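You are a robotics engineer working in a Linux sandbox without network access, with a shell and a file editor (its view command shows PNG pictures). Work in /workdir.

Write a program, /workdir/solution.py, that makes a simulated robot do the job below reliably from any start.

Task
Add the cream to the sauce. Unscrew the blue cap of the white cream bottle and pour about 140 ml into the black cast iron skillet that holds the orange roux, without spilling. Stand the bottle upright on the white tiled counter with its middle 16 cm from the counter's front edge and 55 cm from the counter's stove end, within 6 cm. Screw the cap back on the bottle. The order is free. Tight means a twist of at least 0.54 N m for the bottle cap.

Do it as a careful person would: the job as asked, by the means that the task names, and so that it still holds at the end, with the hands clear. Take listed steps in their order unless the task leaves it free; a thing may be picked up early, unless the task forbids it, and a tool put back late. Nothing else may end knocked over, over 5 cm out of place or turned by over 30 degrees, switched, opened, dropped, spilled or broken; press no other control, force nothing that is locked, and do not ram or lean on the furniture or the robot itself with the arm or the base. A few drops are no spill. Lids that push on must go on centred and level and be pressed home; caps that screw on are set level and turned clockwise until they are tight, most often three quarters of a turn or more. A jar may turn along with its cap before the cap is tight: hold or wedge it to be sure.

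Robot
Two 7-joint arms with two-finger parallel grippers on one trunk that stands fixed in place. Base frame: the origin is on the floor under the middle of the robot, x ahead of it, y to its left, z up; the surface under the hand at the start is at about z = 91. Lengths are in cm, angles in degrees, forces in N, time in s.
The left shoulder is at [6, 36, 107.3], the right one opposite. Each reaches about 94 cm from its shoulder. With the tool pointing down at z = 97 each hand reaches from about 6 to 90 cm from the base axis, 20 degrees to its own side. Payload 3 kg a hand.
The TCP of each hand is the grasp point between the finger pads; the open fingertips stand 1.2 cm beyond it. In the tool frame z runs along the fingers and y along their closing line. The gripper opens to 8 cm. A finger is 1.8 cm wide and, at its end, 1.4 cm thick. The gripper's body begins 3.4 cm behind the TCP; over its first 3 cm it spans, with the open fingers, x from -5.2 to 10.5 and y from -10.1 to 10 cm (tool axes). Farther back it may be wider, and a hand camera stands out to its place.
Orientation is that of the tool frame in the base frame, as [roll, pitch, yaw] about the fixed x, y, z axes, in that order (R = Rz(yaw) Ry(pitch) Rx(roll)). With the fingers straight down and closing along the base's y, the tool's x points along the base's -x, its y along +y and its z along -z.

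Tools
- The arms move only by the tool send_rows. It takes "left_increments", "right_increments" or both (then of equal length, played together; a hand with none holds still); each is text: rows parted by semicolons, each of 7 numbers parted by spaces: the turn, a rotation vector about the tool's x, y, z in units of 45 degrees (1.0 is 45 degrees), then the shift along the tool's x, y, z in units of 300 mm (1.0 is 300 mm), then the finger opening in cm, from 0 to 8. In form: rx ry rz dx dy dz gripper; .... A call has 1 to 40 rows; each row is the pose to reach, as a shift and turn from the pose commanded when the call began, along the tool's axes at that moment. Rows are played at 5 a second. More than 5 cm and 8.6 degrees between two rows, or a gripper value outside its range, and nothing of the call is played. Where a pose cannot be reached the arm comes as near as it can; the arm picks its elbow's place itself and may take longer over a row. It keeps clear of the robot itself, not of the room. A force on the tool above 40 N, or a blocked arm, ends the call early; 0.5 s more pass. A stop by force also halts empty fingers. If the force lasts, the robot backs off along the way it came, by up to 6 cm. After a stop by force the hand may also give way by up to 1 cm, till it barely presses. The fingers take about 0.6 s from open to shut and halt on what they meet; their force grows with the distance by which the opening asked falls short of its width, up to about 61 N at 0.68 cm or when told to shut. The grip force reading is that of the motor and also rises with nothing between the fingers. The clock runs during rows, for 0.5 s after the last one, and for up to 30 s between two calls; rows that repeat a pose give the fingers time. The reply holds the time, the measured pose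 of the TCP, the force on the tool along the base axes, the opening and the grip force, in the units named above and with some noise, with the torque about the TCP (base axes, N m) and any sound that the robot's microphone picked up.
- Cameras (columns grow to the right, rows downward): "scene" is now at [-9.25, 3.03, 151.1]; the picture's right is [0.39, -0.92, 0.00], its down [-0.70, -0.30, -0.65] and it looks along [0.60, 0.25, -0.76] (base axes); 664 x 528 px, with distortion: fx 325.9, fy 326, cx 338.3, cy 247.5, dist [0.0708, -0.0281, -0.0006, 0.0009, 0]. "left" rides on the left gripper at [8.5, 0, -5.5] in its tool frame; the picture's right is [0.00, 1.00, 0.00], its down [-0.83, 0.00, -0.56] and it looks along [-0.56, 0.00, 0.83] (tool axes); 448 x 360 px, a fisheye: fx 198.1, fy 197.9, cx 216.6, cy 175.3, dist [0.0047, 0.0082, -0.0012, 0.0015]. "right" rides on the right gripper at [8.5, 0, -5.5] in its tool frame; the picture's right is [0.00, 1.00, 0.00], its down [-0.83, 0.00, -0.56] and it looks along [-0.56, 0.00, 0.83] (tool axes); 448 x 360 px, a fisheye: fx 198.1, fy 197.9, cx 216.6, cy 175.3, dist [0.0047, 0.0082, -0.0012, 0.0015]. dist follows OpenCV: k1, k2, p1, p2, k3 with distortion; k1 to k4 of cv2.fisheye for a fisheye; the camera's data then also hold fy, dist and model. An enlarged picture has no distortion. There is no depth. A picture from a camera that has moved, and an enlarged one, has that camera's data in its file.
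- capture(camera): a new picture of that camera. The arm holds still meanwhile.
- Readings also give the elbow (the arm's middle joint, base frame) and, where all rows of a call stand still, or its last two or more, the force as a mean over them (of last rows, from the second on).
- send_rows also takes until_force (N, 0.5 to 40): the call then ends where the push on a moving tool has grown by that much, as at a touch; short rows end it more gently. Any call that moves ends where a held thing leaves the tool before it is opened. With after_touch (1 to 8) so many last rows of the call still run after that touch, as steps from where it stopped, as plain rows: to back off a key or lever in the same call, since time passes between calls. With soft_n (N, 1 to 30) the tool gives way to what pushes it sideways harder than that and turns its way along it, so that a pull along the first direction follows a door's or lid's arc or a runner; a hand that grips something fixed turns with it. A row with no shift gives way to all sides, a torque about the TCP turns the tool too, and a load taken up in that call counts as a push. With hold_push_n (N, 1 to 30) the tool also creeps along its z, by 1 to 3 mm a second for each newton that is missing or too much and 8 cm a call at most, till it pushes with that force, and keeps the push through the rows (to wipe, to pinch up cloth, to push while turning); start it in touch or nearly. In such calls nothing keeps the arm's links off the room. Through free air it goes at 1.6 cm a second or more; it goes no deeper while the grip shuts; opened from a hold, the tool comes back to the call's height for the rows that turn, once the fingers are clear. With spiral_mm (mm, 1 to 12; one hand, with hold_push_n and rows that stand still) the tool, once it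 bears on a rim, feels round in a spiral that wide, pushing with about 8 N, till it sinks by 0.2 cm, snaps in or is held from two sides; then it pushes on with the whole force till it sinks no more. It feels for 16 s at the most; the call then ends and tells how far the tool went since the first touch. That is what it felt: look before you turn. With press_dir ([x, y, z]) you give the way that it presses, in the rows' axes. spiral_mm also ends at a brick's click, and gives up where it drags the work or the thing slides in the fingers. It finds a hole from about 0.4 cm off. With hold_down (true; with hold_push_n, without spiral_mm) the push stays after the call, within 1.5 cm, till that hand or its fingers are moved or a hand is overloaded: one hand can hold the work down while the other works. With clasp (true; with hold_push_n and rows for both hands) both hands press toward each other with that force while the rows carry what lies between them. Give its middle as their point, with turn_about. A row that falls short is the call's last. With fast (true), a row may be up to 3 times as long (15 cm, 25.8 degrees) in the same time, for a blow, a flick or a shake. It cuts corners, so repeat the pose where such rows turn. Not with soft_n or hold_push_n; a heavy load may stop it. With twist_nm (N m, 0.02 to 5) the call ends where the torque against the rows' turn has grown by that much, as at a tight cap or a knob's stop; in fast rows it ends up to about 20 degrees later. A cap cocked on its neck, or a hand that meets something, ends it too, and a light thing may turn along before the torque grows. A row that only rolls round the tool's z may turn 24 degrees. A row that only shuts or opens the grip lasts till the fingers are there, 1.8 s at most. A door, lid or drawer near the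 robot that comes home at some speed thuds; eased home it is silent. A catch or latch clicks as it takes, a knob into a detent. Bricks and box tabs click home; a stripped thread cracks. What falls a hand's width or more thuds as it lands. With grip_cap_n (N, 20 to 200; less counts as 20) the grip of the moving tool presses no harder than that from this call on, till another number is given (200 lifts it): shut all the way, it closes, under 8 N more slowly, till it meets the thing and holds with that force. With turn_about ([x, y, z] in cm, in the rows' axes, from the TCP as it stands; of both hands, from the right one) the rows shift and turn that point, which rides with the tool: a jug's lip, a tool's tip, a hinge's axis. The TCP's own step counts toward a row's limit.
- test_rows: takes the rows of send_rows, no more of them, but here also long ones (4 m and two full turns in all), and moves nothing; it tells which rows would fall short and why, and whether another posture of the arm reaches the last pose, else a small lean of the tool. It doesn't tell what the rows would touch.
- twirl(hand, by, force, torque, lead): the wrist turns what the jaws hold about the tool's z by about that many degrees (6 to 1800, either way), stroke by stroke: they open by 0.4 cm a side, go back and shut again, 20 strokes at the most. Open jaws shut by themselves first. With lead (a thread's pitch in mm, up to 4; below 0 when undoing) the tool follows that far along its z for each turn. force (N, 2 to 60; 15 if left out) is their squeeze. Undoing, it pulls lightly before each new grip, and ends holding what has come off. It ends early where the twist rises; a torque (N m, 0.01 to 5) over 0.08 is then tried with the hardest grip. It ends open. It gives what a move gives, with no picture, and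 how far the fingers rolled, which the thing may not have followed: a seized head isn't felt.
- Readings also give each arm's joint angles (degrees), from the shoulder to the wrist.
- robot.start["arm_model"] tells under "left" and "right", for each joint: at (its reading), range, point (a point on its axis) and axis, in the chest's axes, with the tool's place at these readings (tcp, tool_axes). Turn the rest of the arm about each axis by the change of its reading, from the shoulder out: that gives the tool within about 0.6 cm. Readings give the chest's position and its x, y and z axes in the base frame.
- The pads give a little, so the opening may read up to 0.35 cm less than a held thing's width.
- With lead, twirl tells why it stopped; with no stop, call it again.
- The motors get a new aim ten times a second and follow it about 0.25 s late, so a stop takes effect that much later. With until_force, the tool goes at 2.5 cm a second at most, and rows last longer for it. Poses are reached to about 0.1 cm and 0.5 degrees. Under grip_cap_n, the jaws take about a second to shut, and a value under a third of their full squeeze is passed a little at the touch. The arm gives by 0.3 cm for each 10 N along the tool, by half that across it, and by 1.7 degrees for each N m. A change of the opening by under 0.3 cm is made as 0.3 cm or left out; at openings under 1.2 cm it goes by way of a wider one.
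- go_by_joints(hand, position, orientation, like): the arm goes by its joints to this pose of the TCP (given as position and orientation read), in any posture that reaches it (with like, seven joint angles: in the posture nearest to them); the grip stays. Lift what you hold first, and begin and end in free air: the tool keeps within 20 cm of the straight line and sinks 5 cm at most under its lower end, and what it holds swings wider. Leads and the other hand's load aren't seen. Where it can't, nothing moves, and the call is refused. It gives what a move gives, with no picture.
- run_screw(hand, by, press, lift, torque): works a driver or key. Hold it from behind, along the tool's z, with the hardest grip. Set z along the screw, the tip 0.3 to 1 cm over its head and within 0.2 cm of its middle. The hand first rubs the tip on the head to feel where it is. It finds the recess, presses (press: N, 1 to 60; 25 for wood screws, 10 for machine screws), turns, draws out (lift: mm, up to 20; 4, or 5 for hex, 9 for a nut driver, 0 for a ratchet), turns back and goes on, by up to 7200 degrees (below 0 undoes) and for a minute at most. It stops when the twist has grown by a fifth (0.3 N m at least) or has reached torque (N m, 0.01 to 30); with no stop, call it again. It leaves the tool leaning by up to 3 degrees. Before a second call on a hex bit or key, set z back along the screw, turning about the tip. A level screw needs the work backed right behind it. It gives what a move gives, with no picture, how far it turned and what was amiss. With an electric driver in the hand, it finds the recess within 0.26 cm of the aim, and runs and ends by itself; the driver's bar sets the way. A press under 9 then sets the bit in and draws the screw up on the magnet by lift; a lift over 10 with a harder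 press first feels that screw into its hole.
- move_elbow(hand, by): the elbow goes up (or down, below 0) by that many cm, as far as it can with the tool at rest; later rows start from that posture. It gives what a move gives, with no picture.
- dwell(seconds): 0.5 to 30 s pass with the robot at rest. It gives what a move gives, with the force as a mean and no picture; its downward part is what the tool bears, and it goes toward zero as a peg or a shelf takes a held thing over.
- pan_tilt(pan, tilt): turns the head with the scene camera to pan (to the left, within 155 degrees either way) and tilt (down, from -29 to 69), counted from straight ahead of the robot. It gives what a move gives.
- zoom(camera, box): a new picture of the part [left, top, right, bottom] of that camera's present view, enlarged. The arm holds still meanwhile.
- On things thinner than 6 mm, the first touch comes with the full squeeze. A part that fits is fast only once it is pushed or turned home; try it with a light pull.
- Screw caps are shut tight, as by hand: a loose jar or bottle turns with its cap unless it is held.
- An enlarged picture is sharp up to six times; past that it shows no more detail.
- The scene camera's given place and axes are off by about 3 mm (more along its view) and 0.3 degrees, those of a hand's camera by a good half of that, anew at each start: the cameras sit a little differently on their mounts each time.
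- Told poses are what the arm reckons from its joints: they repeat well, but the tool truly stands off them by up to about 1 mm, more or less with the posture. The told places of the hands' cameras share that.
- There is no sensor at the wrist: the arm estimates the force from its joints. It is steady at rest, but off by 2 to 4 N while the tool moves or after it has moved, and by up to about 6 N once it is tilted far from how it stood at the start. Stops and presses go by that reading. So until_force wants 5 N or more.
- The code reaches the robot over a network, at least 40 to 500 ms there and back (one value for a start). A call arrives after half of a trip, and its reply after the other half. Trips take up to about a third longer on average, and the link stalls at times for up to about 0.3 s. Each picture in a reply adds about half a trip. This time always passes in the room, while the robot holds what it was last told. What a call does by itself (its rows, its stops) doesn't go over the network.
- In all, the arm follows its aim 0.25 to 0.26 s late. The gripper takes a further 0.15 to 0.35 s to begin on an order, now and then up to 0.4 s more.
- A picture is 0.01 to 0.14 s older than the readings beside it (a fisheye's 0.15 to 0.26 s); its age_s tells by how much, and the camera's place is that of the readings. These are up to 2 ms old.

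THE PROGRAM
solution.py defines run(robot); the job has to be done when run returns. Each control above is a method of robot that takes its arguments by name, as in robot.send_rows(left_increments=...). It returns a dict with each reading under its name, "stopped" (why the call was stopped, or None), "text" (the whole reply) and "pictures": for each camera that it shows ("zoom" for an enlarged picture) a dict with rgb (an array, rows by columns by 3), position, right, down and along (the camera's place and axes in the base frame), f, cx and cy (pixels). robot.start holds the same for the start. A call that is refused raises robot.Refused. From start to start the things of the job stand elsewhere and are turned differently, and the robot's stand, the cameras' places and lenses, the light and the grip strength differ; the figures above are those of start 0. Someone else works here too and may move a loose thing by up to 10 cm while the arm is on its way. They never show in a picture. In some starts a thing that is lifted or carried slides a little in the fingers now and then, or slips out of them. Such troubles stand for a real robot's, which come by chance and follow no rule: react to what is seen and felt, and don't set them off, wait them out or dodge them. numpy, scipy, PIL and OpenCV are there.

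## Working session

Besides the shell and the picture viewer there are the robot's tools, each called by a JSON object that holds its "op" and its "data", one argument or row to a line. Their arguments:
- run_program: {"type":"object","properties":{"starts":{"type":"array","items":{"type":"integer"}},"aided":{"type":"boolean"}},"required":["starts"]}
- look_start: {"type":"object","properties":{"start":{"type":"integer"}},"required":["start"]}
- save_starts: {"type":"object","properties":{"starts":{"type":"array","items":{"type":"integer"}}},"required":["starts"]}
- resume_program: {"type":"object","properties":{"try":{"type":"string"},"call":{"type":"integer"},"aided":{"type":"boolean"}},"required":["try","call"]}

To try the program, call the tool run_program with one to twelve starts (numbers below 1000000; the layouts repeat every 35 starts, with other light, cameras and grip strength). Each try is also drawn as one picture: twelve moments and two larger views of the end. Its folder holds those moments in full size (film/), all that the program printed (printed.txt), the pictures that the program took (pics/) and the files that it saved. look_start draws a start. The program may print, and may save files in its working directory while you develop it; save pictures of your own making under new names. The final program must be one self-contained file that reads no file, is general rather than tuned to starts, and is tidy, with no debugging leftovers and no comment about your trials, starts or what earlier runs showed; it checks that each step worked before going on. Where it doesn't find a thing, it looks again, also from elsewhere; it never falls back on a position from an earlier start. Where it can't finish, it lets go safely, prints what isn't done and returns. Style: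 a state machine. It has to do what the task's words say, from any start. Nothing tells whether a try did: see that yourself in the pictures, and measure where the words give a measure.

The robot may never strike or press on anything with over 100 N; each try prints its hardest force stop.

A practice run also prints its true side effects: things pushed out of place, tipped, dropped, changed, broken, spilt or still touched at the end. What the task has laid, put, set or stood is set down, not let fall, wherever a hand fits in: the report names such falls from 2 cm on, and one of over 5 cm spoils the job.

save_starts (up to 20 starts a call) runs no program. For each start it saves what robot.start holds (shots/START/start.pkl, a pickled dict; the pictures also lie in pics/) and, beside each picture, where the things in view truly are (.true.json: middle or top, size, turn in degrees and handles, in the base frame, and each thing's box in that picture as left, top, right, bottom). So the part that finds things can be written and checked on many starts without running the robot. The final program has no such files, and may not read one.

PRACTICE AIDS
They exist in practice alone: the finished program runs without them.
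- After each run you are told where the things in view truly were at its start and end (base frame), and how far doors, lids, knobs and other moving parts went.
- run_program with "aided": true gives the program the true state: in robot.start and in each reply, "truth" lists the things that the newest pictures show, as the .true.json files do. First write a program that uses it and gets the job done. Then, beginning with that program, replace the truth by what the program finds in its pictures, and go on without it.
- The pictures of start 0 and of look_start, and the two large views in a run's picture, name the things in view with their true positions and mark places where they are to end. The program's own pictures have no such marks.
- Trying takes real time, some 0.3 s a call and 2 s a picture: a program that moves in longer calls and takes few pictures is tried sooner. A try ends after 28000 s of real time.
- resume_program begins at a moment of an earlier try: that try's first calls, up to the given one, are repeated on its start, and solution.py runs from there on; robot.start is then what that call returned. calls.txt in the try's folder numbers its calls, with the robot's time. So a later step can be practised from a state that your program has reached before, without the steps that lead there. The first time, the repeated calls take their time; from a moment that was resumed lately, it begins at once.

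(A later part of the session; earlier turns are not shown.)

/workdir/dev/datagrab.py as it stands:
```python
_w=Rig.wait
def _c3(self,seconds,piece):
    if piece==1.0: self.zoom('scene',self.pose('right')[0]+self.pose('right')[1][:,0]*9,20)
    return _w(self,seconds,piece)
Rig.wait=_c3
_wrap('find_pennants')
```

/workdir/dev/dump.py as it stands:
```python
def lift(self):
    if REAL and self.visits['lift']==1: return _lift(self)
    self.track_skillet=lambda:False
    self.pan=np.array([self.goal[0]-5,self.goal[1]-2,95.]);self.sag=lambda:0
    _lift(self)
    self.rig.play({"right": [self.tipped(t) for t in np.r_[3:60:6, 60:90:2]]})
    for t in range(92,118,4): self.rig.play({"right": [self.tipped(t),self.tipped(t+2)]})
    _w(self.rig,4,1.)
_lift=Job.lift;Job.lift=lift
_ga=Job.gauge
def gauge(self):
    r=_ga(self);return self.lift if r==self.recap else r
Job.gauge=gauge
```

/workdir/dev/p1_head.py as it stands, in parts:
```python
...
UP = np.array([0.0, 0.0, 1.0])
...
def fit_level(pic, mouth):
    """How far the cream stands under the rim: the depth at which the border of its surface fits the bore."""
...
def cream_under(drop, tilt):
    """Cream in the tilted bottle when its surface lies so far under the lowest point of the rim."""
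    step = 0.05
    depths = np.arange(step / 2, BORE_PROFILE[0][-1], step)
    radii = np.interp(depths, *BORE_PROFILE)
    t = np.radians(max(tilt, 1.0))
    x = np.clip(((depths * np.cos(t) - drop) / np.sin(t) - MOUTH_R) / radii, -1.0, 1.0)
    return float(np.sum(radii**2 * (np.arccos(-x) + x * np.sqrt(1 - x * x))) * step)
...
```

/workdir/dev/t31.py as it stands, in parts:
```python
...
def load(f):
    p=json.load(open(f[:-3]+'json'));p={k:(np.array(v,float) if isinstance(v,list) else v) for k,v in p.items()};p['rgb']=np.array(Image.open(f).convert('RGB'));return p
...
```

{"op": "run_program", "data": {
  "starts": [47,48,49,50,51,52,53,54,55,56,57,58]
}}

```text
start 47: the program ran to its end; ended at 201 s after 75 calls; force stops 0; side effects: none; picture: runs/029_start47/film.png
truly, at the start (base frame, cm): crema bottle middle [92.6, -2.9, 101.2], turned -86.0 degrees; cast iron skillet middle [32.8, 12.6, 93.5], turned -88.0 degrees; front counter top [35.0, -42.0, 91.0], turned -90.0 degrees; prep bowl middle [55.9, -23.5, 93.2], turned -90.0 degrees; prep bowl middle [55.5, -39.2, 93.2], turned -60.0 degrees; sausage slice middle [67.6, 18.6, 93.4], turned 111.0 degrees; sausage slice middle [69.1, 22.1, 93.4], turned -173.0 degrees; garlic clove middle [54.4, -38.8, 91.9], turned -120.0 degrees; sausage slice middle [69.8, 16.2, 94.7], turned -47.0 degrees; sausage slice middle [67.9, 14.9, 94.1], turned -156.0 degrees; sausage slice middle [64.5, 12.7, 93.5], turned -23.0 degrees; garlic clove middle [56.5, -38.4, 91.9], turned 120.0 degrees; sausage slice middle [67.2, 14.5, 93.4], turned 44.0 degrees; sausage slice middle [71.5, 19.2, 94.1], turned 70.0 degrees; sausage slice middle [70.9, 19.5, 93.4], turned -148.0 degrees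; garlic clove middle [55.7, -40.4, 91.9], turned 0.0 degrees
truly, at the end (base frame, cm): crema bottle middle [38.3, -15.3, 100.0], turned -23.0 degrees; cast iron skillet middle [32.8, 12.6, 93.5], turned -88.0 degrees; bottle cap middle [38.3, -15.3, 108.7], turned 67.0 degrees; prep bowl middle [55.9, -23.5, 93.2], turned -90.0 degrees; garlic clove middle [54.4, -38.8, 91.9], turned -120.0 degrees; prep bowl middle [55.5, -39.2, 93.2], turned -60.0 degrees; garlic clove middle [55.7, -40.4, 91.9], turned 0.0 degrees; garlic clove middle [56.5, -38.4, 91.9], turned 120.0 degrees; burner grate middle [43.0, 56.5, 90.9], turned -90.0 degrees; prep bowl middle [57.0, -55.5, 93.2], turned -20.0 degrees; pasta bowl middle [71.4, -30.3, 94.5], turned -90.0 degrees; pasta bowl middle [71.4, -30.3, 93.3], turned -90.0 degrees; cooker dial middle [66.8, -52.4, 97.7], turned to 0.0 degrees (shut 0.0, open 120.0); stove oven dial middle [26.2, 48.5, 83.3], turned to 0.0 degrees (shut 0.0, open 260.0); shrimp piece middle [68.1, -8.1, 93.6], turned -61.0 degrees; shrimp piece middle [67.4, -5.8, 93.5], turned -102.0 degrees
truly, parts that move: stove oven dial turns from 0 (shut) to 260 (open) degrees: 0 at the start, 0 to 0 on the way, 0 at the end; cooker dial turns from 0 (shut) to 120 (open) degrees: 0 at the start, 0 to 0 on the way, 0 at the end
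Poured about 139 ml.

start 48: the program ran to its end; ended at 192 s after 75 calls; force stops 0; side effects: none; picture: runs/029_start48/film.png
truly, at the start (base frame, cm): crema bottle middle [92.6, -7.9, 101.2], turned -86.0 degrees; cast iron skillet middle [34.6, 15.9, 93.5], turned 96.0 degrees; front counter top [35.0, -47.0, 91.0], turned -90.0 degrees; prep bowl middle [55.9, -28.5, 93.2], turned -90.0 degrees; prep bowl middle [55.5, -44.2, 93.2], turned -60.0 degrees; shrimp piece middle [68.1, -13.1, 93.6], turned -61.0 degrees; garlic clove middle [54.3, -43.8, 91.9], turned -120.0 degrees; shrimp piece middle [68.6, -10.8, 94.5], turned -121.0 degrees; shrimp piece middle [67.4, -10.9, 93.5], turned -102.0 degrees; garlic clove middle [56.4, -43.4, 91.9], turned 120.0 degrees; shrimp piece middle [70.2, -13.8, 93.6], turned -115.0 degrees; shrimp piece middle [70.9, -12.6, 94.4], turned -104.0 degrees; pasta bowl middle [71.4, -35.3, 94.5], turned -90.0 degrees; garlic clove middle [55.7, -45.4, 91.9], turned 0.0 degrees; shrimp piece middle [69.6, -8.2, 94.4], turned -173.0 degrees; pasta bowl middle [71.4, -35.3, 93.3], turned -90.0 degrees
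truly, at the end (base frame, cm): crema bottle middle [37.9, -20.1, 100.0], turned -11.0 degrees; cast iron skillet middle [34.6, 15.9, 93.5], turned 96.0 degrees; front counter top [35.0, -47.0, 91.0], turned -90.0 degrees; bottle cap middle [37.9, -20.1, 108.7], turned 73.0 degrees; prep bowl middle [55.9, -28.5, 93.2], turned -90.0 degrees; prep bowl middle [55.5, -44.2, 93.2], turned -60.0 degrees; garlic clove middle [55.7, -45.4, 91.9], turned 0.0 degrees; garlic clove middle [56.4, -43.4, 91.9], turned 120.0 degrees; burner grate middle [43.0, 51.5, 90.9], turned -90.0 degrees; prep bowl middle [57.0, -60.5, 93.2], turned -20.0 degrees; pasta bowl middle [71.4, -35.3, 94.5], turned -90.0 degrees; pasta bowl middle [71.4, -35.3, 93.3], turned -90.0 degrees; cooker dial middle [66.8, -57.4, 97.7], turned to 0.0 degrees (shut 0.0, open 120.0); stove oven dial middle [26.2, 43.5, 83.3], turned to 0.0 degrees (shut 0.0, open 260.0); shrimp piece middle [68.1, -13.1, 93.6], turned -61.0 degrees; shrimp piece middle [67.4, -10.9, 93.5], turned -102.0 degrees
truly, parts that move: stove oven dial turns from 0 (shut) to 260 (open) degrees: 0 at the start, 0 to 0 on the way, 0 at the end; cooker dial turns from 0 (shut) to 120 (open) degrees: 0 at the start, 0 to 0 on the way, 0 at the end
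Poured about 144 ml.

start 49: the program ran to its end; ended at 217 s after 74 calls; force stops 0; side effects: none; picture: runs/029_start49/film.png
truly, at the start (base frame, cm): crema bottle middle [92.6, -2.9, 101.2], turned -86.0 degrees; cast iron skillet middle [34.2, 21.7, 93.5], turned 96.0 degrees; front counter top [35.0, -42.0, 91.0], turned -90.0 degrees; prep bowl middle [55.9, -23.5, 93.2], turned -90.0 degrees; shrimp piece middle [68.1, -8.1, 93.6], turned -61.0 degrees; shrimp piece middle [68.6, -5.8, 94.5], turned -121.0 degrees; shrimp piece middle [67.4, -5.9, 93.5], turned -102.0 degrees; prep bowl middle [55.5, -39.2, 93.2], turned -60.0 degrees; shrimp piece middle [70.2, -8.8, 93.6], turned -115.0 degrees; shrimp piece middle [70.9, -7.6, 94.4], turned -104.0 degrees; garlic clove middle [54.3, -38.8, 91.9], turned -120.0 degrees; shrimp piece middle [69.6, -3.2, 94.4], turned -173.0 degrees; shrimp piece middle [67.8, -2.2, 93.5], turned 176.0 degrees; shrimp piece middle [67.0, -0.5, 93.6], turned 179.0 degrees; garlic clove middle [56.4, -38.4, 91.9], turned 120.0 degrees; shrimp piece middle [69.1, -1.2, 94.4], turned -86.0 degrees
truly, at the end (base frame, cm): crema bottle middle [38.2, -14.4, 100.0], turned -20.0 degrees; cast iron skillet middle [34.2, 21.7, 93.5], turned 96.0 degrees; front counter top [35.0, -42.0, 91.0], turned -90.0 degrees; bottle cap middle [38.2, -14.4, 108.7], turned 70.0 degrees; prep bowl middle [55.9, -23.5, 93.2], turned -90.0 degrees; prep bowl middle [55.5, -39.2, 93.2], turned -60.0 degrees; garlic clove middle [56.4, -38.4, 91.9], turned 120.0 degrees; garlic clove middle [55.7, -40.4, 91.9], turned 0.0 degrees; pasta bowl middle [71.4, -30.3, 94.5], turned -90.0 degrees; prep bowl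 middle [57.0, -55.5, 93.2], turned -20.0 degrees; burner grate middle [43.0, 56.5, 90.9], turned -90.0 degrees; pasta bowl middle [71.4, -30.3, 93.3], turned -90.0 degrees; cooker dial middle [66.8, -52.4, 97.7], turned to 0.0 degrees (shut 0.0, open 120.0); shrimp piece middle [68.1, -8.1, 93.6], turned -61.0 degrees; shrimp piece middle [67.4, -5.9, 93.5], turned -102.0 degrees; stove oven dial middle [26.2, 48.5, 83.3], turned to 0.0 degrees (shut 0.0, open 260.0)
truly, parts that move: top drawer slides from 0 (shut) to 475 (open) mm: 0 at the start, 0 to 0 on the way, 0 at the end; cooker dial turns from 0 (shut) to 120 (open) degrees: 0 at the start, 0 to 0 on the way, 0 at the end; stove oven dial turns from 0 (shut) to 260 (open) degrees: 0 at the start, 0 to 0 on the way, 0 at the end
Poured about 146 ml.

start 50: the program ran to its end; ended at 211 s after 76 calls; force stops 0; side effects: none; picture: runs/029_start50/film.png
truly, at the start (base frame, cm): crema bottle middle [92.6, -7.9, 101.2], turned -86.0 degrees; cast iron skillet middle [34.7, 15.6, 93.5], turned 98.0 degrees; front counter top [35.0, -47.0, 91.0], turned -90.0 degrees; dish cupboard light button middle [73.3, -20.2, 140.6], slid to -0.0 (shut 0.0, open 0.2); prep bowl middle [55.9, -28.5, 93.2], turned -90.0 degrees; pasta bowl middle [71.4, -35.3, 94.5], turned -90.0 degrees; prep bowl middle [55.5, -44.2, 93.2], turned -60.0 degrees; pasta bowl middle [71.4, -35.3, 93.3], turned -90.0 degrees; garlic clove middle [56.4, -43.4, 91.9], turned 120.0 degrees; garlic clove middle [54.3, -43.8, 91.9], turned -120.0 degrees; glass lid middle [82.2, -57.4, 110.0], turned -90.0 degrees; garlic clove middle [55.7, -45.4, 91.9], turned 0.0 degrees; cooker dial middle [66.8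, -57.4, 97.7], turned to 0.0 degrees (shut 0.0, open 120.0); shrimp piece middle [68.1, -13.1, 93.6], turned -61.0 degrees; shrimp piece middle [70.2, -13.8, 93.6], turned -115.0 degrees; shrimp piece middle [70.9, -12.6, 94.4], turned -104.0 degrees
truly, at the end (base frame, cm): crema bottle middle [39.0, -21.0, 100.0], turned -21.0 degrees; cast iron skillet middle [34.7, 15.6, 93.5], turned 98.0 degrees; front counter top [35.0, -47.0, 91.0], turned -90.0 degrees; bottle cap middle [39.0, -21.0, 108.7], turned 67.0 degrees; prep bowl middle [55.9, -28.5, 93.2], turned -90.0 degrees; prep bowl middle [55.5, -44.2, 93.2], turned -60.0 degrees; garlic clove middle [55.7, -45.4, 91.9], turned 0.0 degrees; garlic clove middle [56.4, -43.4, 91.9], turned 120.0 degrees; burner grate middle [43.0, 51.5, 90.9], turned -90.0 degrees; prep bowl middle [57.0, -60.5, 93.2], turned -20.0 degrees; pasta bowl middle [71.4, -35.3, 94.5], turned -90.0 degrees; pasta bowl middle [71.4, -35.3, 93.3], turned -90.0 degrees; cooker dial middle [66.8, -57.4, 97.7], turned to 0.0 degrees (shut 0.0, open 120.0); stove oven dial middle [26.2, 43.5, 83.3], turned to 0.0 degrees (shut 0.0, open 260.0); shrimp piece middle [68.1, -13.1, 93.6], turned -61.0 degrees; shrimp piece middle [67.4, -10.9, 93.5], turned -102.0 degrees
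truly, parts that move: dish cupboard light button slides from 0 (shut) to 2 (open) mm: -0 at the start, -0 to -0 on the way, -0 at the end; cooker dial turns from 0 (shut) to 120 (open) degrees: 0 at the start, 0 to 0 on the way, 0 at the end; stove oven dial turns from 0 (shut) to 260 (open) degrees: 0 at the start, 0 to 0 on the way, 0 at the end
Poured about 140 ml.

start 51: the program ran to its end; ended at 203 s after 75 calls; force stops 0; side effects: none; picture: runs/029_start51/film.png
truly, at the start (base frame, cm): crema bottle middle [92.6, -2.9, 101.2], turned -86.0 degrees; cast iron skillet middle [33.2, 13.0, 93.5], turned 95.0 degrees; front counter top [35.0, -42.0, 91.0], turned -90.0 degrees; sausage slice middle [64.5, 12.6, 93.5], turned -23.0 degrees; sausage slice middle [67.9, 14.9, 94.1], turned -156.0 degrees; sausage slice middle [67.6, 18.6, 93.4], turned 111.0 degrees; sausage slice middle [67.2, 14.5, 93.4], turned 44.0 degrees; sausage slice middle [69.8, 16.1, 94.7], turned -47.0 degrees; sausage half slice middle [66.1, 10.6, 93.4], turned 100.0 degrees; sausage slice middle [69.1, 22.1, 93.4], turned -173.0 degrees; sausage slice middle [68.8, 10.3, 94.1], turned 3.0 degrees; sausage half slice middle [65.6, 6.2, 93.5], turned -178.0 degrees; sausage slice middle [70.2, 13.1, 94.2], turned -64.0 degrees; sausage slice middle [71.5, 19.1, 94.1], turned 70.0 degrees; sausage slice middle [70.9, 19.5, 93.4], turned -148.0 degrees; sausage slice middle [72.7, 13.8, 94.9], turned -114.0 degrees
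truly, at the end (base frame, cm): crema bottle middle [37.3, -15.4, 100.0], turned -11.0 degrees; cast iron skillet middle [33.2, 13.0, 93.5], turned 95.0 degrees; front counter top [35.0, -42.0, 91.0], turned -90.0 degrees; bottle cap middle [37.3, -15.4, 108.7], turned 75.0 degrees; prep bowl middle [55.9, -23.5, 93.2], turned -90.0 degrees; prep bowl middle [55.5, -39.2, 93.2], turned -60.0 degrees; garlic clove middle [55.7, -40.4, 91.9], turned 0.0 degrees; garlic clove middle [56.4, -38.4, 91.9], turned 120.0 degrees; prep bowl middle [57.0, -55.5, 93.2], turned -20.0 degrees; pasta bowl middle [71.4, -30.3, 94.5], turned -90.0 degrees; burner grate middle [43.0, 56.5, 90.9], turned -90.0 degrees; pasta bowl middle [71.4, -30.3, 93.3], turned -90.0 degrees; cooker dial middle [66.8, -52.4, 97.7], turned to 0.0 degrees (shut 0.0, open 120.0); shrimp piece middle [68.1, -8.1, 93.6], turned -61.0 degrees; stove oven dial middle [26.2, 48.5, 83.3], turned to 0.0 degrees (shut 0.0, open 260.0); shrimp piece middle [67.4, -5.9, 93.5], turned -102.0 degrees
truly, parts that move: stove oven dial turns from 0 (shut) to 260 (open) degrees: 0 at the start, 0 to 0 on the way, 0 at the end; cooker dial turns from 0 (shut) to 120 (open) degrees: 0 at the start, 0 to 0 on the way, 0 at the end
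Poured about 141 ml.

start 52: the program ran to its end; ended at 217 s after 75 calls; force stops 0; side effects: none; picture: runs/029_start52/film.png
truly, at the start (base frame, cm): crema bottle middle [92.6, -7.9, 101.2], turned -86.0 degrees; cast iron skillet middle [35.4, 6.6, 93.5], turned 89.0 degrees; front counter top [35.0, -47.0, 91.0], turned -90.0 degrees; sausage slice middle [69.8, 11.1, 94.7], turned -47.0 degrees; sausage slice middle [67.6, 13.6, 93.4], turned 111.0 degrees; sausage slice middle [69.1, 17.1, 93.4], turned -173.0 degrees; sausage slice middle [67.9, 9.9, 94.1], turned -156.0 degrees; sausage slice middle [71.5, 14.1, 94.1], turned 70.0 degrees; sausage slice middle [67.2, 9.5, 93.4], turned 44.0 degrees; sausage slice middle [70.9, 14.5, 93.4], turned -148.0 degrees; sausage slice middle [64.5, 7.6, 93.5], turned -23.0 degrees; sausage slice middle [72.7, 8.8, 94.9], turned -114.0 degrees; sausage slice middle [72.4, 11.0, 94.2], turned 162.0 degrees; sausage slice middle [70.2, 8.1, 94.2], turned -64.0 degrees; sausage slice middle [74.9, 17.0, 94.1], turned -89.0 degrees; sausage slice middle [73.7, 18.4, 93.4], turned 53.0 degrees
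truly, at the end (base frame, cm): crema bottle middle [37.7, -20.4, 100.0], turned -19.0 degrees; cast iron skillet middle [35.4, 6.6, 93.5], turned 89.0 degrees; front counter top [35.0, -47.0, 91.0], turned -90.0 degrees; bottle cap middle [37.7, -20.4, 108.7], turned 71.0 degrees; prep bowl middle [55.9, -28.5, 93.2], turned -90.0 degrees; prep bowl middle [55.5, -44.2, 93.2], turned -60.0 degrees; garlic clove middle [55.7, -45.4, 91.9], turned 0.0 degrees; burner grate middle [43.0, 51.5, 90.9], turned -90.0 degrees; prep bowl middle [57.0, -60.5, 93.2], turned -20.0 degrees; pasta bowl middle [71.4, -35.3, 94.5], turned -90.0 degrees; pasta bowl middle [71.4, -35.3, 93.3], turned -90.0 degrees; cooker dial middle [66.8, -57.4, 97.7], turned to 0.0 degrees (shut 0.0, open 120.0); stove oven dial middle [26.2, 43.5, 83.3], turned to 0.0 degrees (shut 0.0, open 260.0); shrimp piece middle [68.1, -13.1, 93.6], turned -61.0 degrees; shrimp piece middle [67.4, -10.9, 93.5], turned -102.0 degrees; shrimp piece middle [70.2, -13.8, 93.6], turned -115.0 degrees
truly, parts that move: stove oven dial turns from 0 (shut) to 260 (open) degrees: 0 at the start, 0 to 0 on the way, 0 at the end; cooker dial turns from 0 (shut) to 120 (open) degrees: 0 at the start, 0 to 0 on the way, 0 at the end
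Poured about 137 ml.

start 53: the program ran to its end; ended at 210 s after 81 calls; force stops 0; side effects: none; picture: runs/029_start53/film.png
truly, at the start (base frame, cm): crema bottle middle [92.6, -2.9, 101.2], turned -86.0 degrees; cast iron skillet middle [32.6, 12.0, 93.5], turned 83.0 degrees; front counter top [35.0, -42.0, 91.0], turned -90.0 degrees; prep bowl middle [55.9, -23.5, 93.2], turned -90.0 degrees; sausage slice middle [64.5, 12.7, 93.5], turned -23.0 degrees; sausage slice middle [67.9, 14.9, 94.1], turned -156.0 degrees; sausage slice middle [69.8, 16.2, 94.7], turned -47.0 degrees; sausage slice middle [67.6, 18.6, 93.4], turned 111.0 degrees; sausage slice middle [67.2, 14.5, 93.4], turned 44.0 degrees; prep bowl middle [55.5, -39.2, 93.2], turned -60.0 degrees; sausage half slice middle [66.1, 10.6, 93.4], turned 100.0 degrees; sausage slice middle [69.1, 22.1, 93.4], turned -173.0 degrees; sausage slice middle [68.8, 10.3, 94.1], turned 3.0 degrees; sausage slice middle [70.2, 13.1, 94.2], turned -64.0 degrees; garlic clove middle [54.4, -38.8, 91.9], turned -120.0 degrees; garlic clove middle [56.5, -38.4, 91.9], turned 120.0 degrees
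truly, at the end (base frame, cm): crema bottle middle [39.0, -14.7, 100.0], turned -7.0 degrees; cast iron skillet middle [32.6, 12.0, 93.5], turned 83.0 degrees; front counter top [35.0, -42.0, 91.0], turned -90.0 degrees; bottle cap middle [39.0, -14.7, 108.7], turned 73.0 degrees; prep bowl middle [55.9, -23.5, 93.2], turned -90.0 degrees; prep bowl middle [55.5, -39.2, 93.2], turned -60.0 degrees; garlic clove middle [56.5, -38.4, 91.9], turned 120.0 degrees; garlic clove middle [55.7, -40.4, 91.9], turned 0.0 degrees; pasta bowl middle [71.4, -30.3, 94.5], turned -90.0 degrees; pasta bowl middle [71.4, -30.3, 93.3], turned -90.0 degrees; prep bowl middle [57.0, -55.5, 93.2], turned -20.0 degrees; burner grate middle [43.0, 56.5, 90.9], turned -90.0 degrees; cooker dial middle [66.8, -52.4, 97.7], turned to 0.0 degrees (shut 0.0, open 120.0); shrimp piece middle [68.1, -8.1, 93.6], turned -61.0 degrees; shrimp piece middle [67.4, -5.8, 93.5], turned -102.0 degrees; shrimp piece middle [70.2, -8.8, 93.6], turned -115.0 degrees
truly, parts that move: stove oven dial turns from 0 (shut) to 260 (open) degrees: 0 at the start, 0 to 0 on the way, 0 at the end; cooker dial turns from 0 (shut) to 120 (open) degrees: 0 at the start, 0 to 0 on the way, 0 at the end
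Poured about 149 ml.

start 54: the program ran to its end; ended at 220 s after 74 calls; force stops 0; side effects: none; picture: runs/029_start54/film.png
truly, at the start (base frame, cm): crema bottle middle [92.6, -2.9, 101.2], turned -86.0 degrees; cast iron skillet middle [35.0, 21.2, 93.5], turned 94.0 degrees; front counter top [35.0, -42.0, 91.0], turned -90.0 degrees; prep bowl middle [55.9, -23.5, 93.2], turned -90.0 degrees; prep bowl middle [55.5, -39.2, 93.2], turned -60.0 degrees; garlic clove middle [54.4, -38.8, 91.9], turned -120.0 degrees; garlic clove middle [56.5, -38.4, 91.9], turned 120.0 degrees; garlic clove middle [55.7, -40.4, 91.9], turned 0.0 degrees; sausage slice middle [69.8, 16.2, 94.7], turned -47.0 degrees; sausage slice middle [69.1, 22.1, 93.4], turned -173.0 degrees; sausage slice middle [67.6, 18.6, 93.4], turned 111.0 degrees; pasta bowl middle [71.4, -30.3, 94.5], turned -90.0 degrees; sausage slice middle [67.9, 14.9, 94.1], turned -156.0 degrees; sausage slice middle [71.5, 19.2, 94.1], turned 70.0 degrees; sausage slice middle [70.9, 19.5, 93.4], turned -148.0 degrees; sausage slice middle [67.2, 14.5, 93.4], turned 44.0 degrees
truly, at the end (base frame, cm): crema bottle middle [38.5, -15.3, 100.0], turned -16.0 degrees; cast iron skillet middle [35.0, 21.2, 93.5], turned 94.0 degrees; front counter top [35.0, -42.0, 91.0], turned -90.0 degrees; bottle cap middle [38.5, -15.3, 108.7], turned 73.0 degrees; prep bowl middle [55.9, -23.5, 93.2], turned -90.0 degrees; prep bowl middle [55.5, -39.2, 93.2], turned -60.0 degrees; garlic clove middle [56.5, -38.4, 91.9], turned 120.0 degrees; garlic clove middle [55.7, -40.4, 91.9], turned 0.0 degrees; pasta bowl middle [71.4, -30.3, 94.5], turned -90.0 degrees; prep bowl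 middle [57.0, -55.5, 93.2], turned -20.0 degrees; pasta bowl middle [71.4, -30.3, 93.3], turned -90.0 degrees; burner grate middle [43.0, 56.5, 90.9], turned -90.0 degrees; cooker dial middle [66.8, -52.4, 97.7], turned to 0.0 degrees (shut 0.0, open 120.0); shrimp piece middle [68.1, -8.1, 93.6], turned -61.0 degrees; stove oven dial middle [26.2, 48.5, 83.3], turned to 0.0 degrees (shut 0.0, open 260.0); shrimp piece middle [67.4, -5.8, 93.5], turned -102.0 degrees
truly, parts that move: cooker dial turns from 0 (shut) to 120 (open) degrees: 0 at the start, 0 to 0 on the way, 0 at the end; stove oven dial turns from 0 (shut) to 260 (open) degrees: 0 at the start, 0 to 0 on the way, 0 at the end
Poured about 158 ml.

start 55: the program ran to its end; ended at 200 s after 75 calls; force stops 0; side effects: none; picture: runs/029_start55/film.png
truly, at the start (base frame, cm): crema bottle middle [92.6, -2.9, 101.2], turned -86.0 degrees; cast iron skillet middle [32.0, 13.5, 93.5], turned 87.0 degrees; front counter top [35.0, -42.0, 91.0], turned -90.0 degrees; prep bowl middle [55.9, -23.5, 93.2], turned -90.0 degrees; shrimp piece middle [68.1, -8.1, 93.6], turned -61.0 degrees; shrimp piece middle [68.6, -5.7, 94.5], turned -121.0 degrees; shrimp piece middle [67.4, -5.8, 93.5], turned -102.0 degrees; shrimp piece middle [70.2, -8.8, 93.6], turned -115.0 degrees; shrimp piece middle [70.9, -7.6, 94.4], turned -104.0 degrees; pasta bowl middle [71.4, -30.3, 94.5], turned -90.0 degrees; prep bowl middle [55.5, -39.2, 93.2], turned -60.0 degrees; shrimp piece middle [69.6, -3.2, 94.4], turned -173.0 degrees; garlic clove middle [54.4, -38.8, 91.9], turned -120.0 degrees; garlic clove middle [56.5, -38.4, 91.9], turned 120.0 degrees; pasta bowl middle [71.4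, -30.3, 93.3], turned -90.0 degrees; shrimp piece middle [73.0, -8.6, 93.6], turned -179.0 degrees
truly, at the end (base frame, cm): crema bottle middle [38.2, -14.7, 100.0], turned -19.0 degrees; cast iron skillet middle [32.0, 13.5, 93.5], turned 87.0 degrees; front counter top [35.0, -42.0, 91.0], turned -90.0 degrees; bottle cap middle [38.2, -14.7, 108.7], turned 70.0 degrees; prep bowl middle [55.9, -23.5, 93.2], turned -90.0 degrees; prep bowl middle [55.5, -39.2, 93.2], turned -60.0 degrees; garlic clove middle [56.5, -38.4, 91.9], turned 120.0 degrees; garlic clove middle [55.7, -40.4, 91.9], turned 0.0 degrees; pasta bowl middle [71.4, -30.3, 94.5], turned -90.0 degrees; prep bowl middle [57.0, -55.5, 93.2], turned -20.0 degrees; pasta bowl middle [71.4, -30.3, 93.3], turned -90.0 degrees; burner grate middle [43.0, 56.5, 90.9], turned -90.0 degrees; cooker dial middle [66.8, -52.4, 97.7], turned to 0.0 degrees (shut 0.0, open 120.0); shrimp piece middle [68.1, -8.1, 93.6], turned -61.0 degrees; shrimp piece middle [67.4, -5.8, 93.5], turned -102.0 degrees; stove oven dial middle [26.2, 48.5, 83.3], turned to 0.0 degrees (shut 0.0, open 260.0)
truly, parts that move: cooker dial turns from 0 (shut) to 120 (open) degrees: 0 at the start, 0 to 0 on the way, 0 at the end; stove oven dial turns from 0 (shut) to 260 (open) degrees: 0 at the start, 0 to 0 on the way, 0 at the end
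Poured about 140 ml.

start 56: the program ran to its end; ended at 194 s after 75 calls; force stops 0; side effects: none; picture: runs/029_start56/film.png
truly, at the start (base frame, cm): crema bottle middle [92.6, -2.9, 101.2], turned -86.0 degrees; cast iron skillet middle [35.5, 11.1, 93.5], turned -93.0 degrees; front counter top [35.0, -42.0, 91.0], turned -90.0 degrees; prep bowl middle [55.9, -23.5, 93.2], turned -90.0 degrees; prep bowl middle [55.5, -39.2, 93.2], turned -60.0 degrees; garlic clove middle [54.4, -38.8, 91.9], turned -120.0 degrees; sausage slice middle [64.5, 12.7, 93.5], turned -23.0 degrees; garlic clove middle [56.5, -38.4, 91.9], turned 120.0 degrees; sausage slice middle [67.9, 14.9, 94.1], turned -156.0 degrees; sausage slice middle [69.8, 16.2, 94.7], turned -47.0 degrees; sausage slice middle [67.6, 18.6, 93.4], turned 111.0 degrees; sausage slice middle [67.2, 14.5, 93.4], turned 44.0 degrees; garlic clove middle [55.7, -40.4, 91.9], turned 0.0 degrees; sausage half slice middle [66.1, 10.6, 93.4], turned 100.0 degrees; sausage slice middle [69.1, 22.1, 93.4], turned -173.0 degrees; pasta bowl middle [71.4, -30.3, 94.5], turned -90.0 degrees
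truly, at the end (base frame, cm): crema bottle middle [38.1, -15.1, 100.0], turned -19.0 degrees; cast iron skillet middle [35.5, 11.1, 93.5], turned -93.0 degrees; front counter top [35.0, -42.0, 91.0], turned -90.0 degrees; bottle cap middle [38.1, -15.1, 108.7], turned 73.0 degrees; prep bowl middle [55.9, -23.5, 93.2], turned -90.0 degrees; prep bowl middle [55.5, -39.2, 93.2], turned -60.0 degrees; garlic clove middle [56.5, -38.4, 91.9], turned 120.0 degrees; garlic clove middle [55.7, -40.4, 91.9], turned 0.0 degrees; burner grate middle [43.0, 56.5, 90.9], turned -90.0 degrees; pasta bowl middle [71.4, -30.3, 94.5], turned -90.0 degrees; prep bowl middle [57.0, -55.5, 93.2], turned -20.0 degrees; pasta bowl middle [71.4, -30.3, 93.3], turned -90.0 degrees; cooker dial middle [66.8, -52.4, 97.7], turned to 0.0 degrees (shut 0.0, open 120.0); shrimp piece middle [68.1, -8.1, 93.6], turned -61.0 degrees; stove oven dial middle [26.2, 48.5, 83.3], turned to 0.0 degrees (shut 0.0, open 260.0); shrimp piece middle [67.4, -5.8, 93.5], turned -102.0 degrees
truly, parts that move: cooker dial turns from 0 (shut) to 120 (open) degrees: 0 at the start, 0 to 0 on the way, 0 at the end; stove oven dial turns from 0 (shut) to 260 (open) degrees: 0 at the start, 0 to 0 on the way, 0 at the end
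Poured about 142 ml.

start 57: the program ran to its end; ended at 208 s after 76 calls; force stops 0; side effects: none; picture: runs/029_start57/film.png
truly, at the start (base frame, cm): crema bottle middle [92.7, 2.1, 101.2], turned -86.0 degrees; cast iron skillet middle [35.3, 20.6, 93.5], turned -88.0 degrees; front counter top [35.0, -37.0, 91.0], turned -90.0 degrees; dish cupboard light button middle [73.3, -10.2, 140.6], slid to -0.0 (shut 0.0, open 0.2); prep bowl middle [55.9, -18.5, 93.2], turned -90.0 degrees; prep bowl middle [55.5, -34.2, 93.2], turned -60.0 degrees; garlic clove middle [54.3, -33.8, 91.9], turned -120.0 degrees; garlic clove middle [56.4, -33.4, 91.9], turned 120.0 degrees; garlic clove middle [55.7, -35.4, 91.9], turned 0.0 degrees; sausage slice middle [64.5, 17.6, 93.5], turned -23.0 degrees; sausage slice middle [67.9, 19.9, 94.1], turned -156.0 degrees; sausage slice middle [67.6, 23.6, 93.4], turned 111.0 degrees; sausage slice middle [69.8, 21.1, 94.7], turned -47.0 degrees; sausage slice middle [67.2, 19.5, 93.4], turned 44.0 degrees; sausage half slice middle [66.1, 15.6, 93.4], turned 100.0 degrees; sausage slice middle [69.1, 27.1, 93.4], turned -173.0 degrees
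truly, at the end (base frame, cm): crema bottle middle [37.8, -9.9, 100.0], turned -144.0 degrees; cast iron skillet middle [35.3, 20.6, 93.5], turned -88.0 degrees; front counter top [35.0, -37.0, 91.0], turned -90.0 degrees; bottle cap middle [37.8, -9.9, 108.7], turned -54.0 degrees; prep bowl middle [55.9, -18.5, 93.2], turned -90.0 degrees; prep bowl middle [55.5, -34.2, 93.2], turned -60.0 degrees; garlic clove middle [55.7, -35.4, 91.9], turned 0.0 degrees; burner grate middle [43.0, 61.5, 90.9], turned -90.0 degrees; prep bowl middle [57.0, -50.5, 93.2], turned -20.0 degrees; pasta bowl middle [71.4, -25.3, 94.5], turned -90.0 degrees; pasta bowl middle [71.4, -25.3, 93.3], turned -90.0 degrees; cooker dial middle [66.8, -47.4, 97.7], turned to 0.0 degrees (shut 0.0, open 120.0); stove oven dial middle [26.2, 53.5, 83.3], turned to 0.0 degrees (shut 0.0, open 260.0); shrimp piece middle [68.1, -3.1, 93.6], turned -61.0 degrees; shrimp piece middle [67.4, -0.9, 93.5], turned -102.0 degrees; shrimp piece middle [70.2, -3.8, 93.6], turned -115.0 degrees
truly, parts that move: dish cupboard light button slides from 0 (shut) to 2 (open) mm: -0 at the start, -0 to -0 on the way, -0 at the end; cooker dial turns from 0 (shut) to 120 (open) degrees: 0 at the start, 0 to 0 on the way, 0 at the end; stove oven dial turns from 0 (shut) to 260 (open) degrees: 0 at the start, 0 to 0 on the way, 0 at the end
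Poured about 138 ml.

start 58: the program ran to its end; ended at 194 s after 75 calls; force stops 0; side effects: none; picture: runs/029_start58/film.png
truly, at the start (base frame, cm): crema bottle middle [92.6, -7.9, 101.2], turned -86.0 degrees; cast iron skillet middle [36.5, 13.4, 93.5], turned 90.0 degrees; front counter top [35.0, -47.0, 91.0], turned -90.0 degrees; prep bowl middle [55.5, -44.2, 93.2], turned -60.0 degrees; prep bowl middle [55.9, -28.5, 93.2], turned -90.0 degrees; sausage slice middle [69.1, 17.1, 93.4], turned -173.0 degrees; sausage slice middle [69.8, 11.1, 94.7], turned -47.0 degrees; pasta bowl middle [71.4, -35.3, 94.5], turned -90.0 degrees; sausage slice middle [67.6, 13.6, 93.4], turned 111.0 degrees; sausage slice middle [71.5, 14.1, 94.1], turned 70.0 degrees; sausage slice middle [67.9, 9.9, 94.1], turned -156.0 degrees; garlic clove middle [56.4, -43.4, 91.9], turned 120.0 degrees; garlic clove middle [54.3, -43.8, 91.9], turned -120.0 degrees; glass lid middle [82.2, -57.4, 110.0], turned -90.0 degrees; sausage slice middle [70.9, 14.5, 93.4], turned -148.0 degrees; garlic clove middle [55.7, -45.4, 91.9], turned 0.0 degrees
truly, at the end (base frame, cm): crema bottle middle [38.4, -20.2, 100.0], turned -19.0 degrees; cast iron skillet middle [36.5, 13.4, 93.5], turned 90.0 degrees; front counter top [35.0, -47.0, 91.0], turned -90.0 degrees; bottle cap middle [38.4, -20.2, 108.7], turned 72.0 degrees; prep bowl middle [55.9, -28.5, 93.2], turned -90.0 degrees; prep bowl middle [55.5, -44.2, 93.2], turned -60.0 degrees; garlic clove middle [55.7, -45.4, 91.9], turned 0.0 degrees; garlic clove middle [56.4, -43.4, 91.9], turned 120.0 degrees; burner grate middle [43.0, 51.5, 90.9], turned -90.0 degrees; prep bowl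 middle [57.0, -60.5, 93.2], turned -20.0 degrees; pasta bowl middle [71.4, -35.3, 94.5], turned -90.0 degrees; pasta bowl middle [71.4, -35.3, 93.3], turned -90.0 degrees; cooker dial middle [66.8, -57.4, 97.7], turned to 0.0 degrees (shut 0.0, open 120.0); stove oven dial middle [26.2, 43.5, 83.3], turned to 0.0 degrees (shut 0.0, open 260.0); shrimp piece middle [68.1, -13.1, 93.6], turned -61.0 degrees; shrimp piece middle [67.4, -10.9, 93.5], turned -102.0 degrees
truly, parts that move: cooker dial turns from 0 (shut) to 120 (open) degrees: 0 at the start, 0 to 0 on the way, 0 at the end; stove oven dial turns from 0 (shut) to 260 (open) degrees: 0 at the start, 0 to 0 on the way, 0 at the end
Poured about 126 ml.
```

```bash
cd /workdir; cp solution.py dev/final_029.py; ls runs/029_start54/pics | grep png | tr '\n' ' '; ls runs/029_start54/film; python3 - <<'E'
import cv2,glob,numpy as np,json
rows=[]
for s in (54,58,53):
    ims=[]
    for f in sorted(glob.glob(f'runs/029_start{s}/pics/*_zoom.png')):
        j=json.load(open(f[:-3]+'json'))
        if 112<j['position'][2]<113.6 and j['along'][2]<-.8:
            im=cv2.imread(f);im=cv2.resize(im,(280,225),interpolation=cv2.INTER_AREA);cv2.putText(im,f'{s} {f[-12:-9]}',(3,14),0,.45,(0,255,0),1);ims.append(im)
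    print(s,len(ims));rows.append(np.hstack(ims[:6]))
cv2.imwrite('m.png',np.vstack(rows))
E
```

```text
000_left.png 000_right.png 000_scene.png 001_zoom.png 004_zoom.png 006_zoom.png 011_scene.png 020_zoom.png 023_zoom.png 037_zoom.png 039_zoom.png 042_zoom.png 044_zoom.png 048_scene.png 050_right.png 054_scene.png 055_right.png 064_right.png 070_zoom.png 074_zoom.png 076_zoom.png 078_zoom.png 080_zoom.png 081_zoom.png 094_zoom.png 00_0s.png
01_16s.png
02_26s.png
03_43s.png
04_88s.png
05_100s.png
06_108s.png
07_116s.png
08_130s.png
09_157s.png
10_200s.png
11_220s.png
54 6
58 6
53 6
```

View /workdir/m.png

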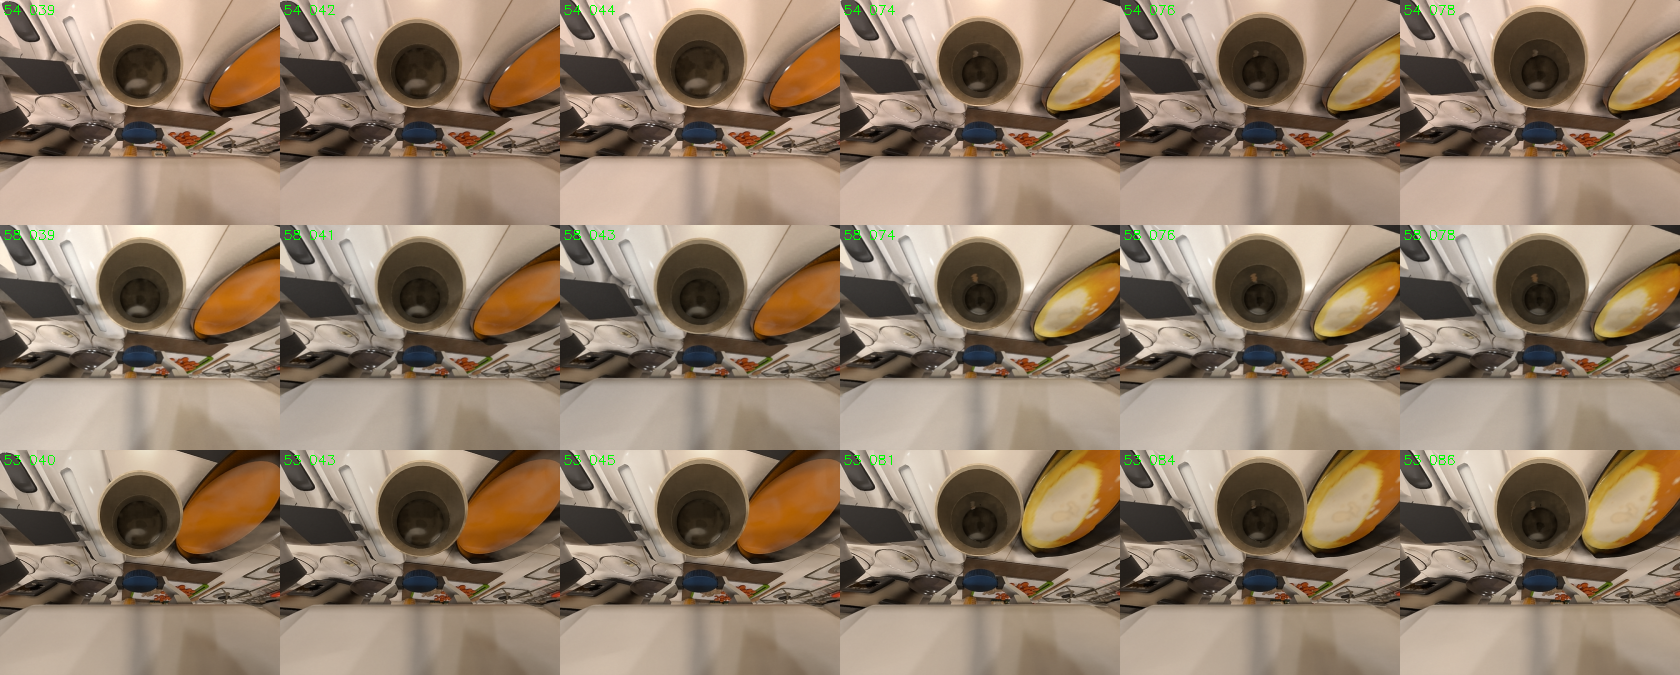

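View /workdir/runs/029_start54/film.png

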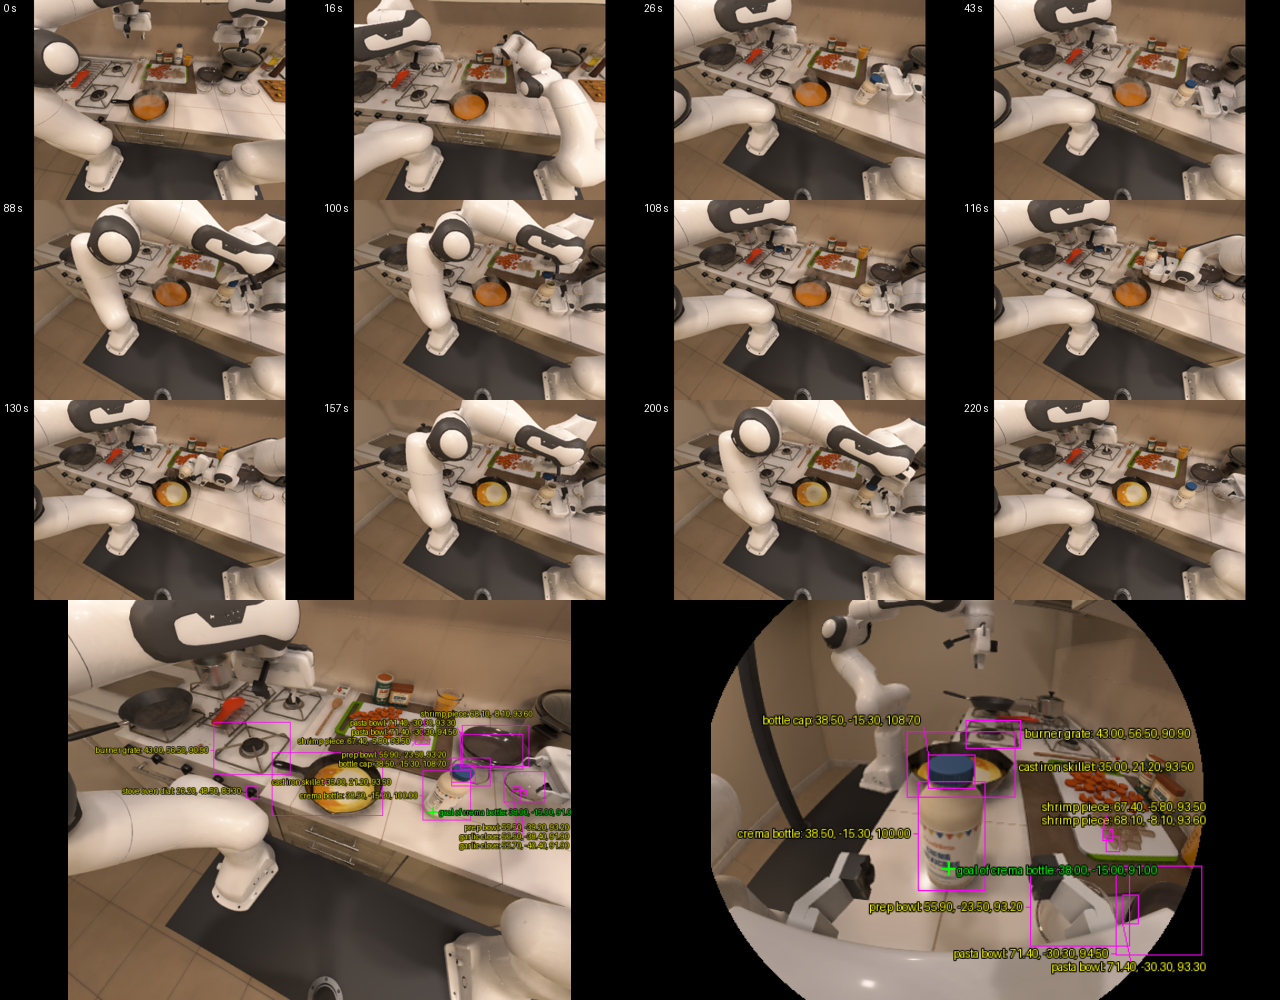

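```bash
cd /workdir/dev; cat > t32.py <<'E'
exec(open('p1_head.py').read())
import glob,json,re,sys
from PIL import Image
def load(f):
    p=json.load(open(f[:-3]+'json'));p={k:(np.array(v,float) if isinstance(v,list) else v) for k,v in p.items()};p['rgb']=np.array(Image.open(f).convert('RGB'));return p
for d in sorted(sum([glob.glob('../runs/'+a) for a in sys.argv[1:]],[])):
    o=[]
    for f in sorted(glob.glob(d+'/pics/*_zoom.png')):
        j=json.load(open(f[:-3]+'json'))
        if 112<j['position'][2]<113.7 and j['along'][2]<-.8:
            p=load(f);m=p['position']-(3.9,3.75,3.6)[len(o)%3]*UP;o.append(fit_level(p,m) or np.nan)
    a,b=np.nanmedian(o[:3]),np.nanmedian(o[-3:])
    print(d[-2:],np.round(o,2),'full %.0f poured %.0f'%(cream_under(a,0),cream_under(a,0)-cream_under(b,0)),open(d+'/printed.txt').read().strip())
E
python3 t32.py '029_*' | sort -t l -k3
```

```text
58 [10.73 10.81 10.8  14.04 14.06 14.01] full 269 poured 126 Poured about 126 ml.
57 [10.7  10.64 10.68 14.21 14.15 14.2 ] full 274 poured 137 Poured about 138 ml.
47 [10.62 10.53 10.59 14.07 14.15 14.11] full 277 poured 137 Poured about 139 ml.
55 [10.44 10.35 10.4  13.94 14.   13.91] full 285 poured 138 Poured about 140 ml.
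51 [ 9.7   9.73  9.67 13.31 13.37 13.34] full 312 poured 142 Poured about 141 ml.
52 [ 9.42  9.47  9.54 12.98 12.93 13.02] full 321 poured 137 Poured about 137 ml.
50 [ 9.14  9.13  9.04 12.68 12.63 12.62] full 334 poured 136 Poured about 140 ml.
56 [ 8.81  8.81  8.84 12.46 12.45 12.48] full 347 poured 142 Poured about 142 ml.
53 [ 8.77  8.72  8.78 12.58 12.56 12.63] full 348 poured 148 Poured about 149 ml.
49 [ 8.73  8.73  8.6  12.4  12.44 12.49] full 350 poured 145 Poured about 146 ml.
48 [ 8.57  8.74  8.65 12.42 12.4  12.41] full 353 poured 146 Poured about 144 ml.
54 [ 8.08  7.71  8.15 12.14 12.16 12.1 ] full 375 poured 158 Poured about 158 ml.
```

```bash
cd /workdir/dev; (cat p1_head.py p2_rig.py p3_job.py p9_dev.py datagrab.py dump.py; echo REAL=True) > ../solution.py
```

```text
(no output)
```

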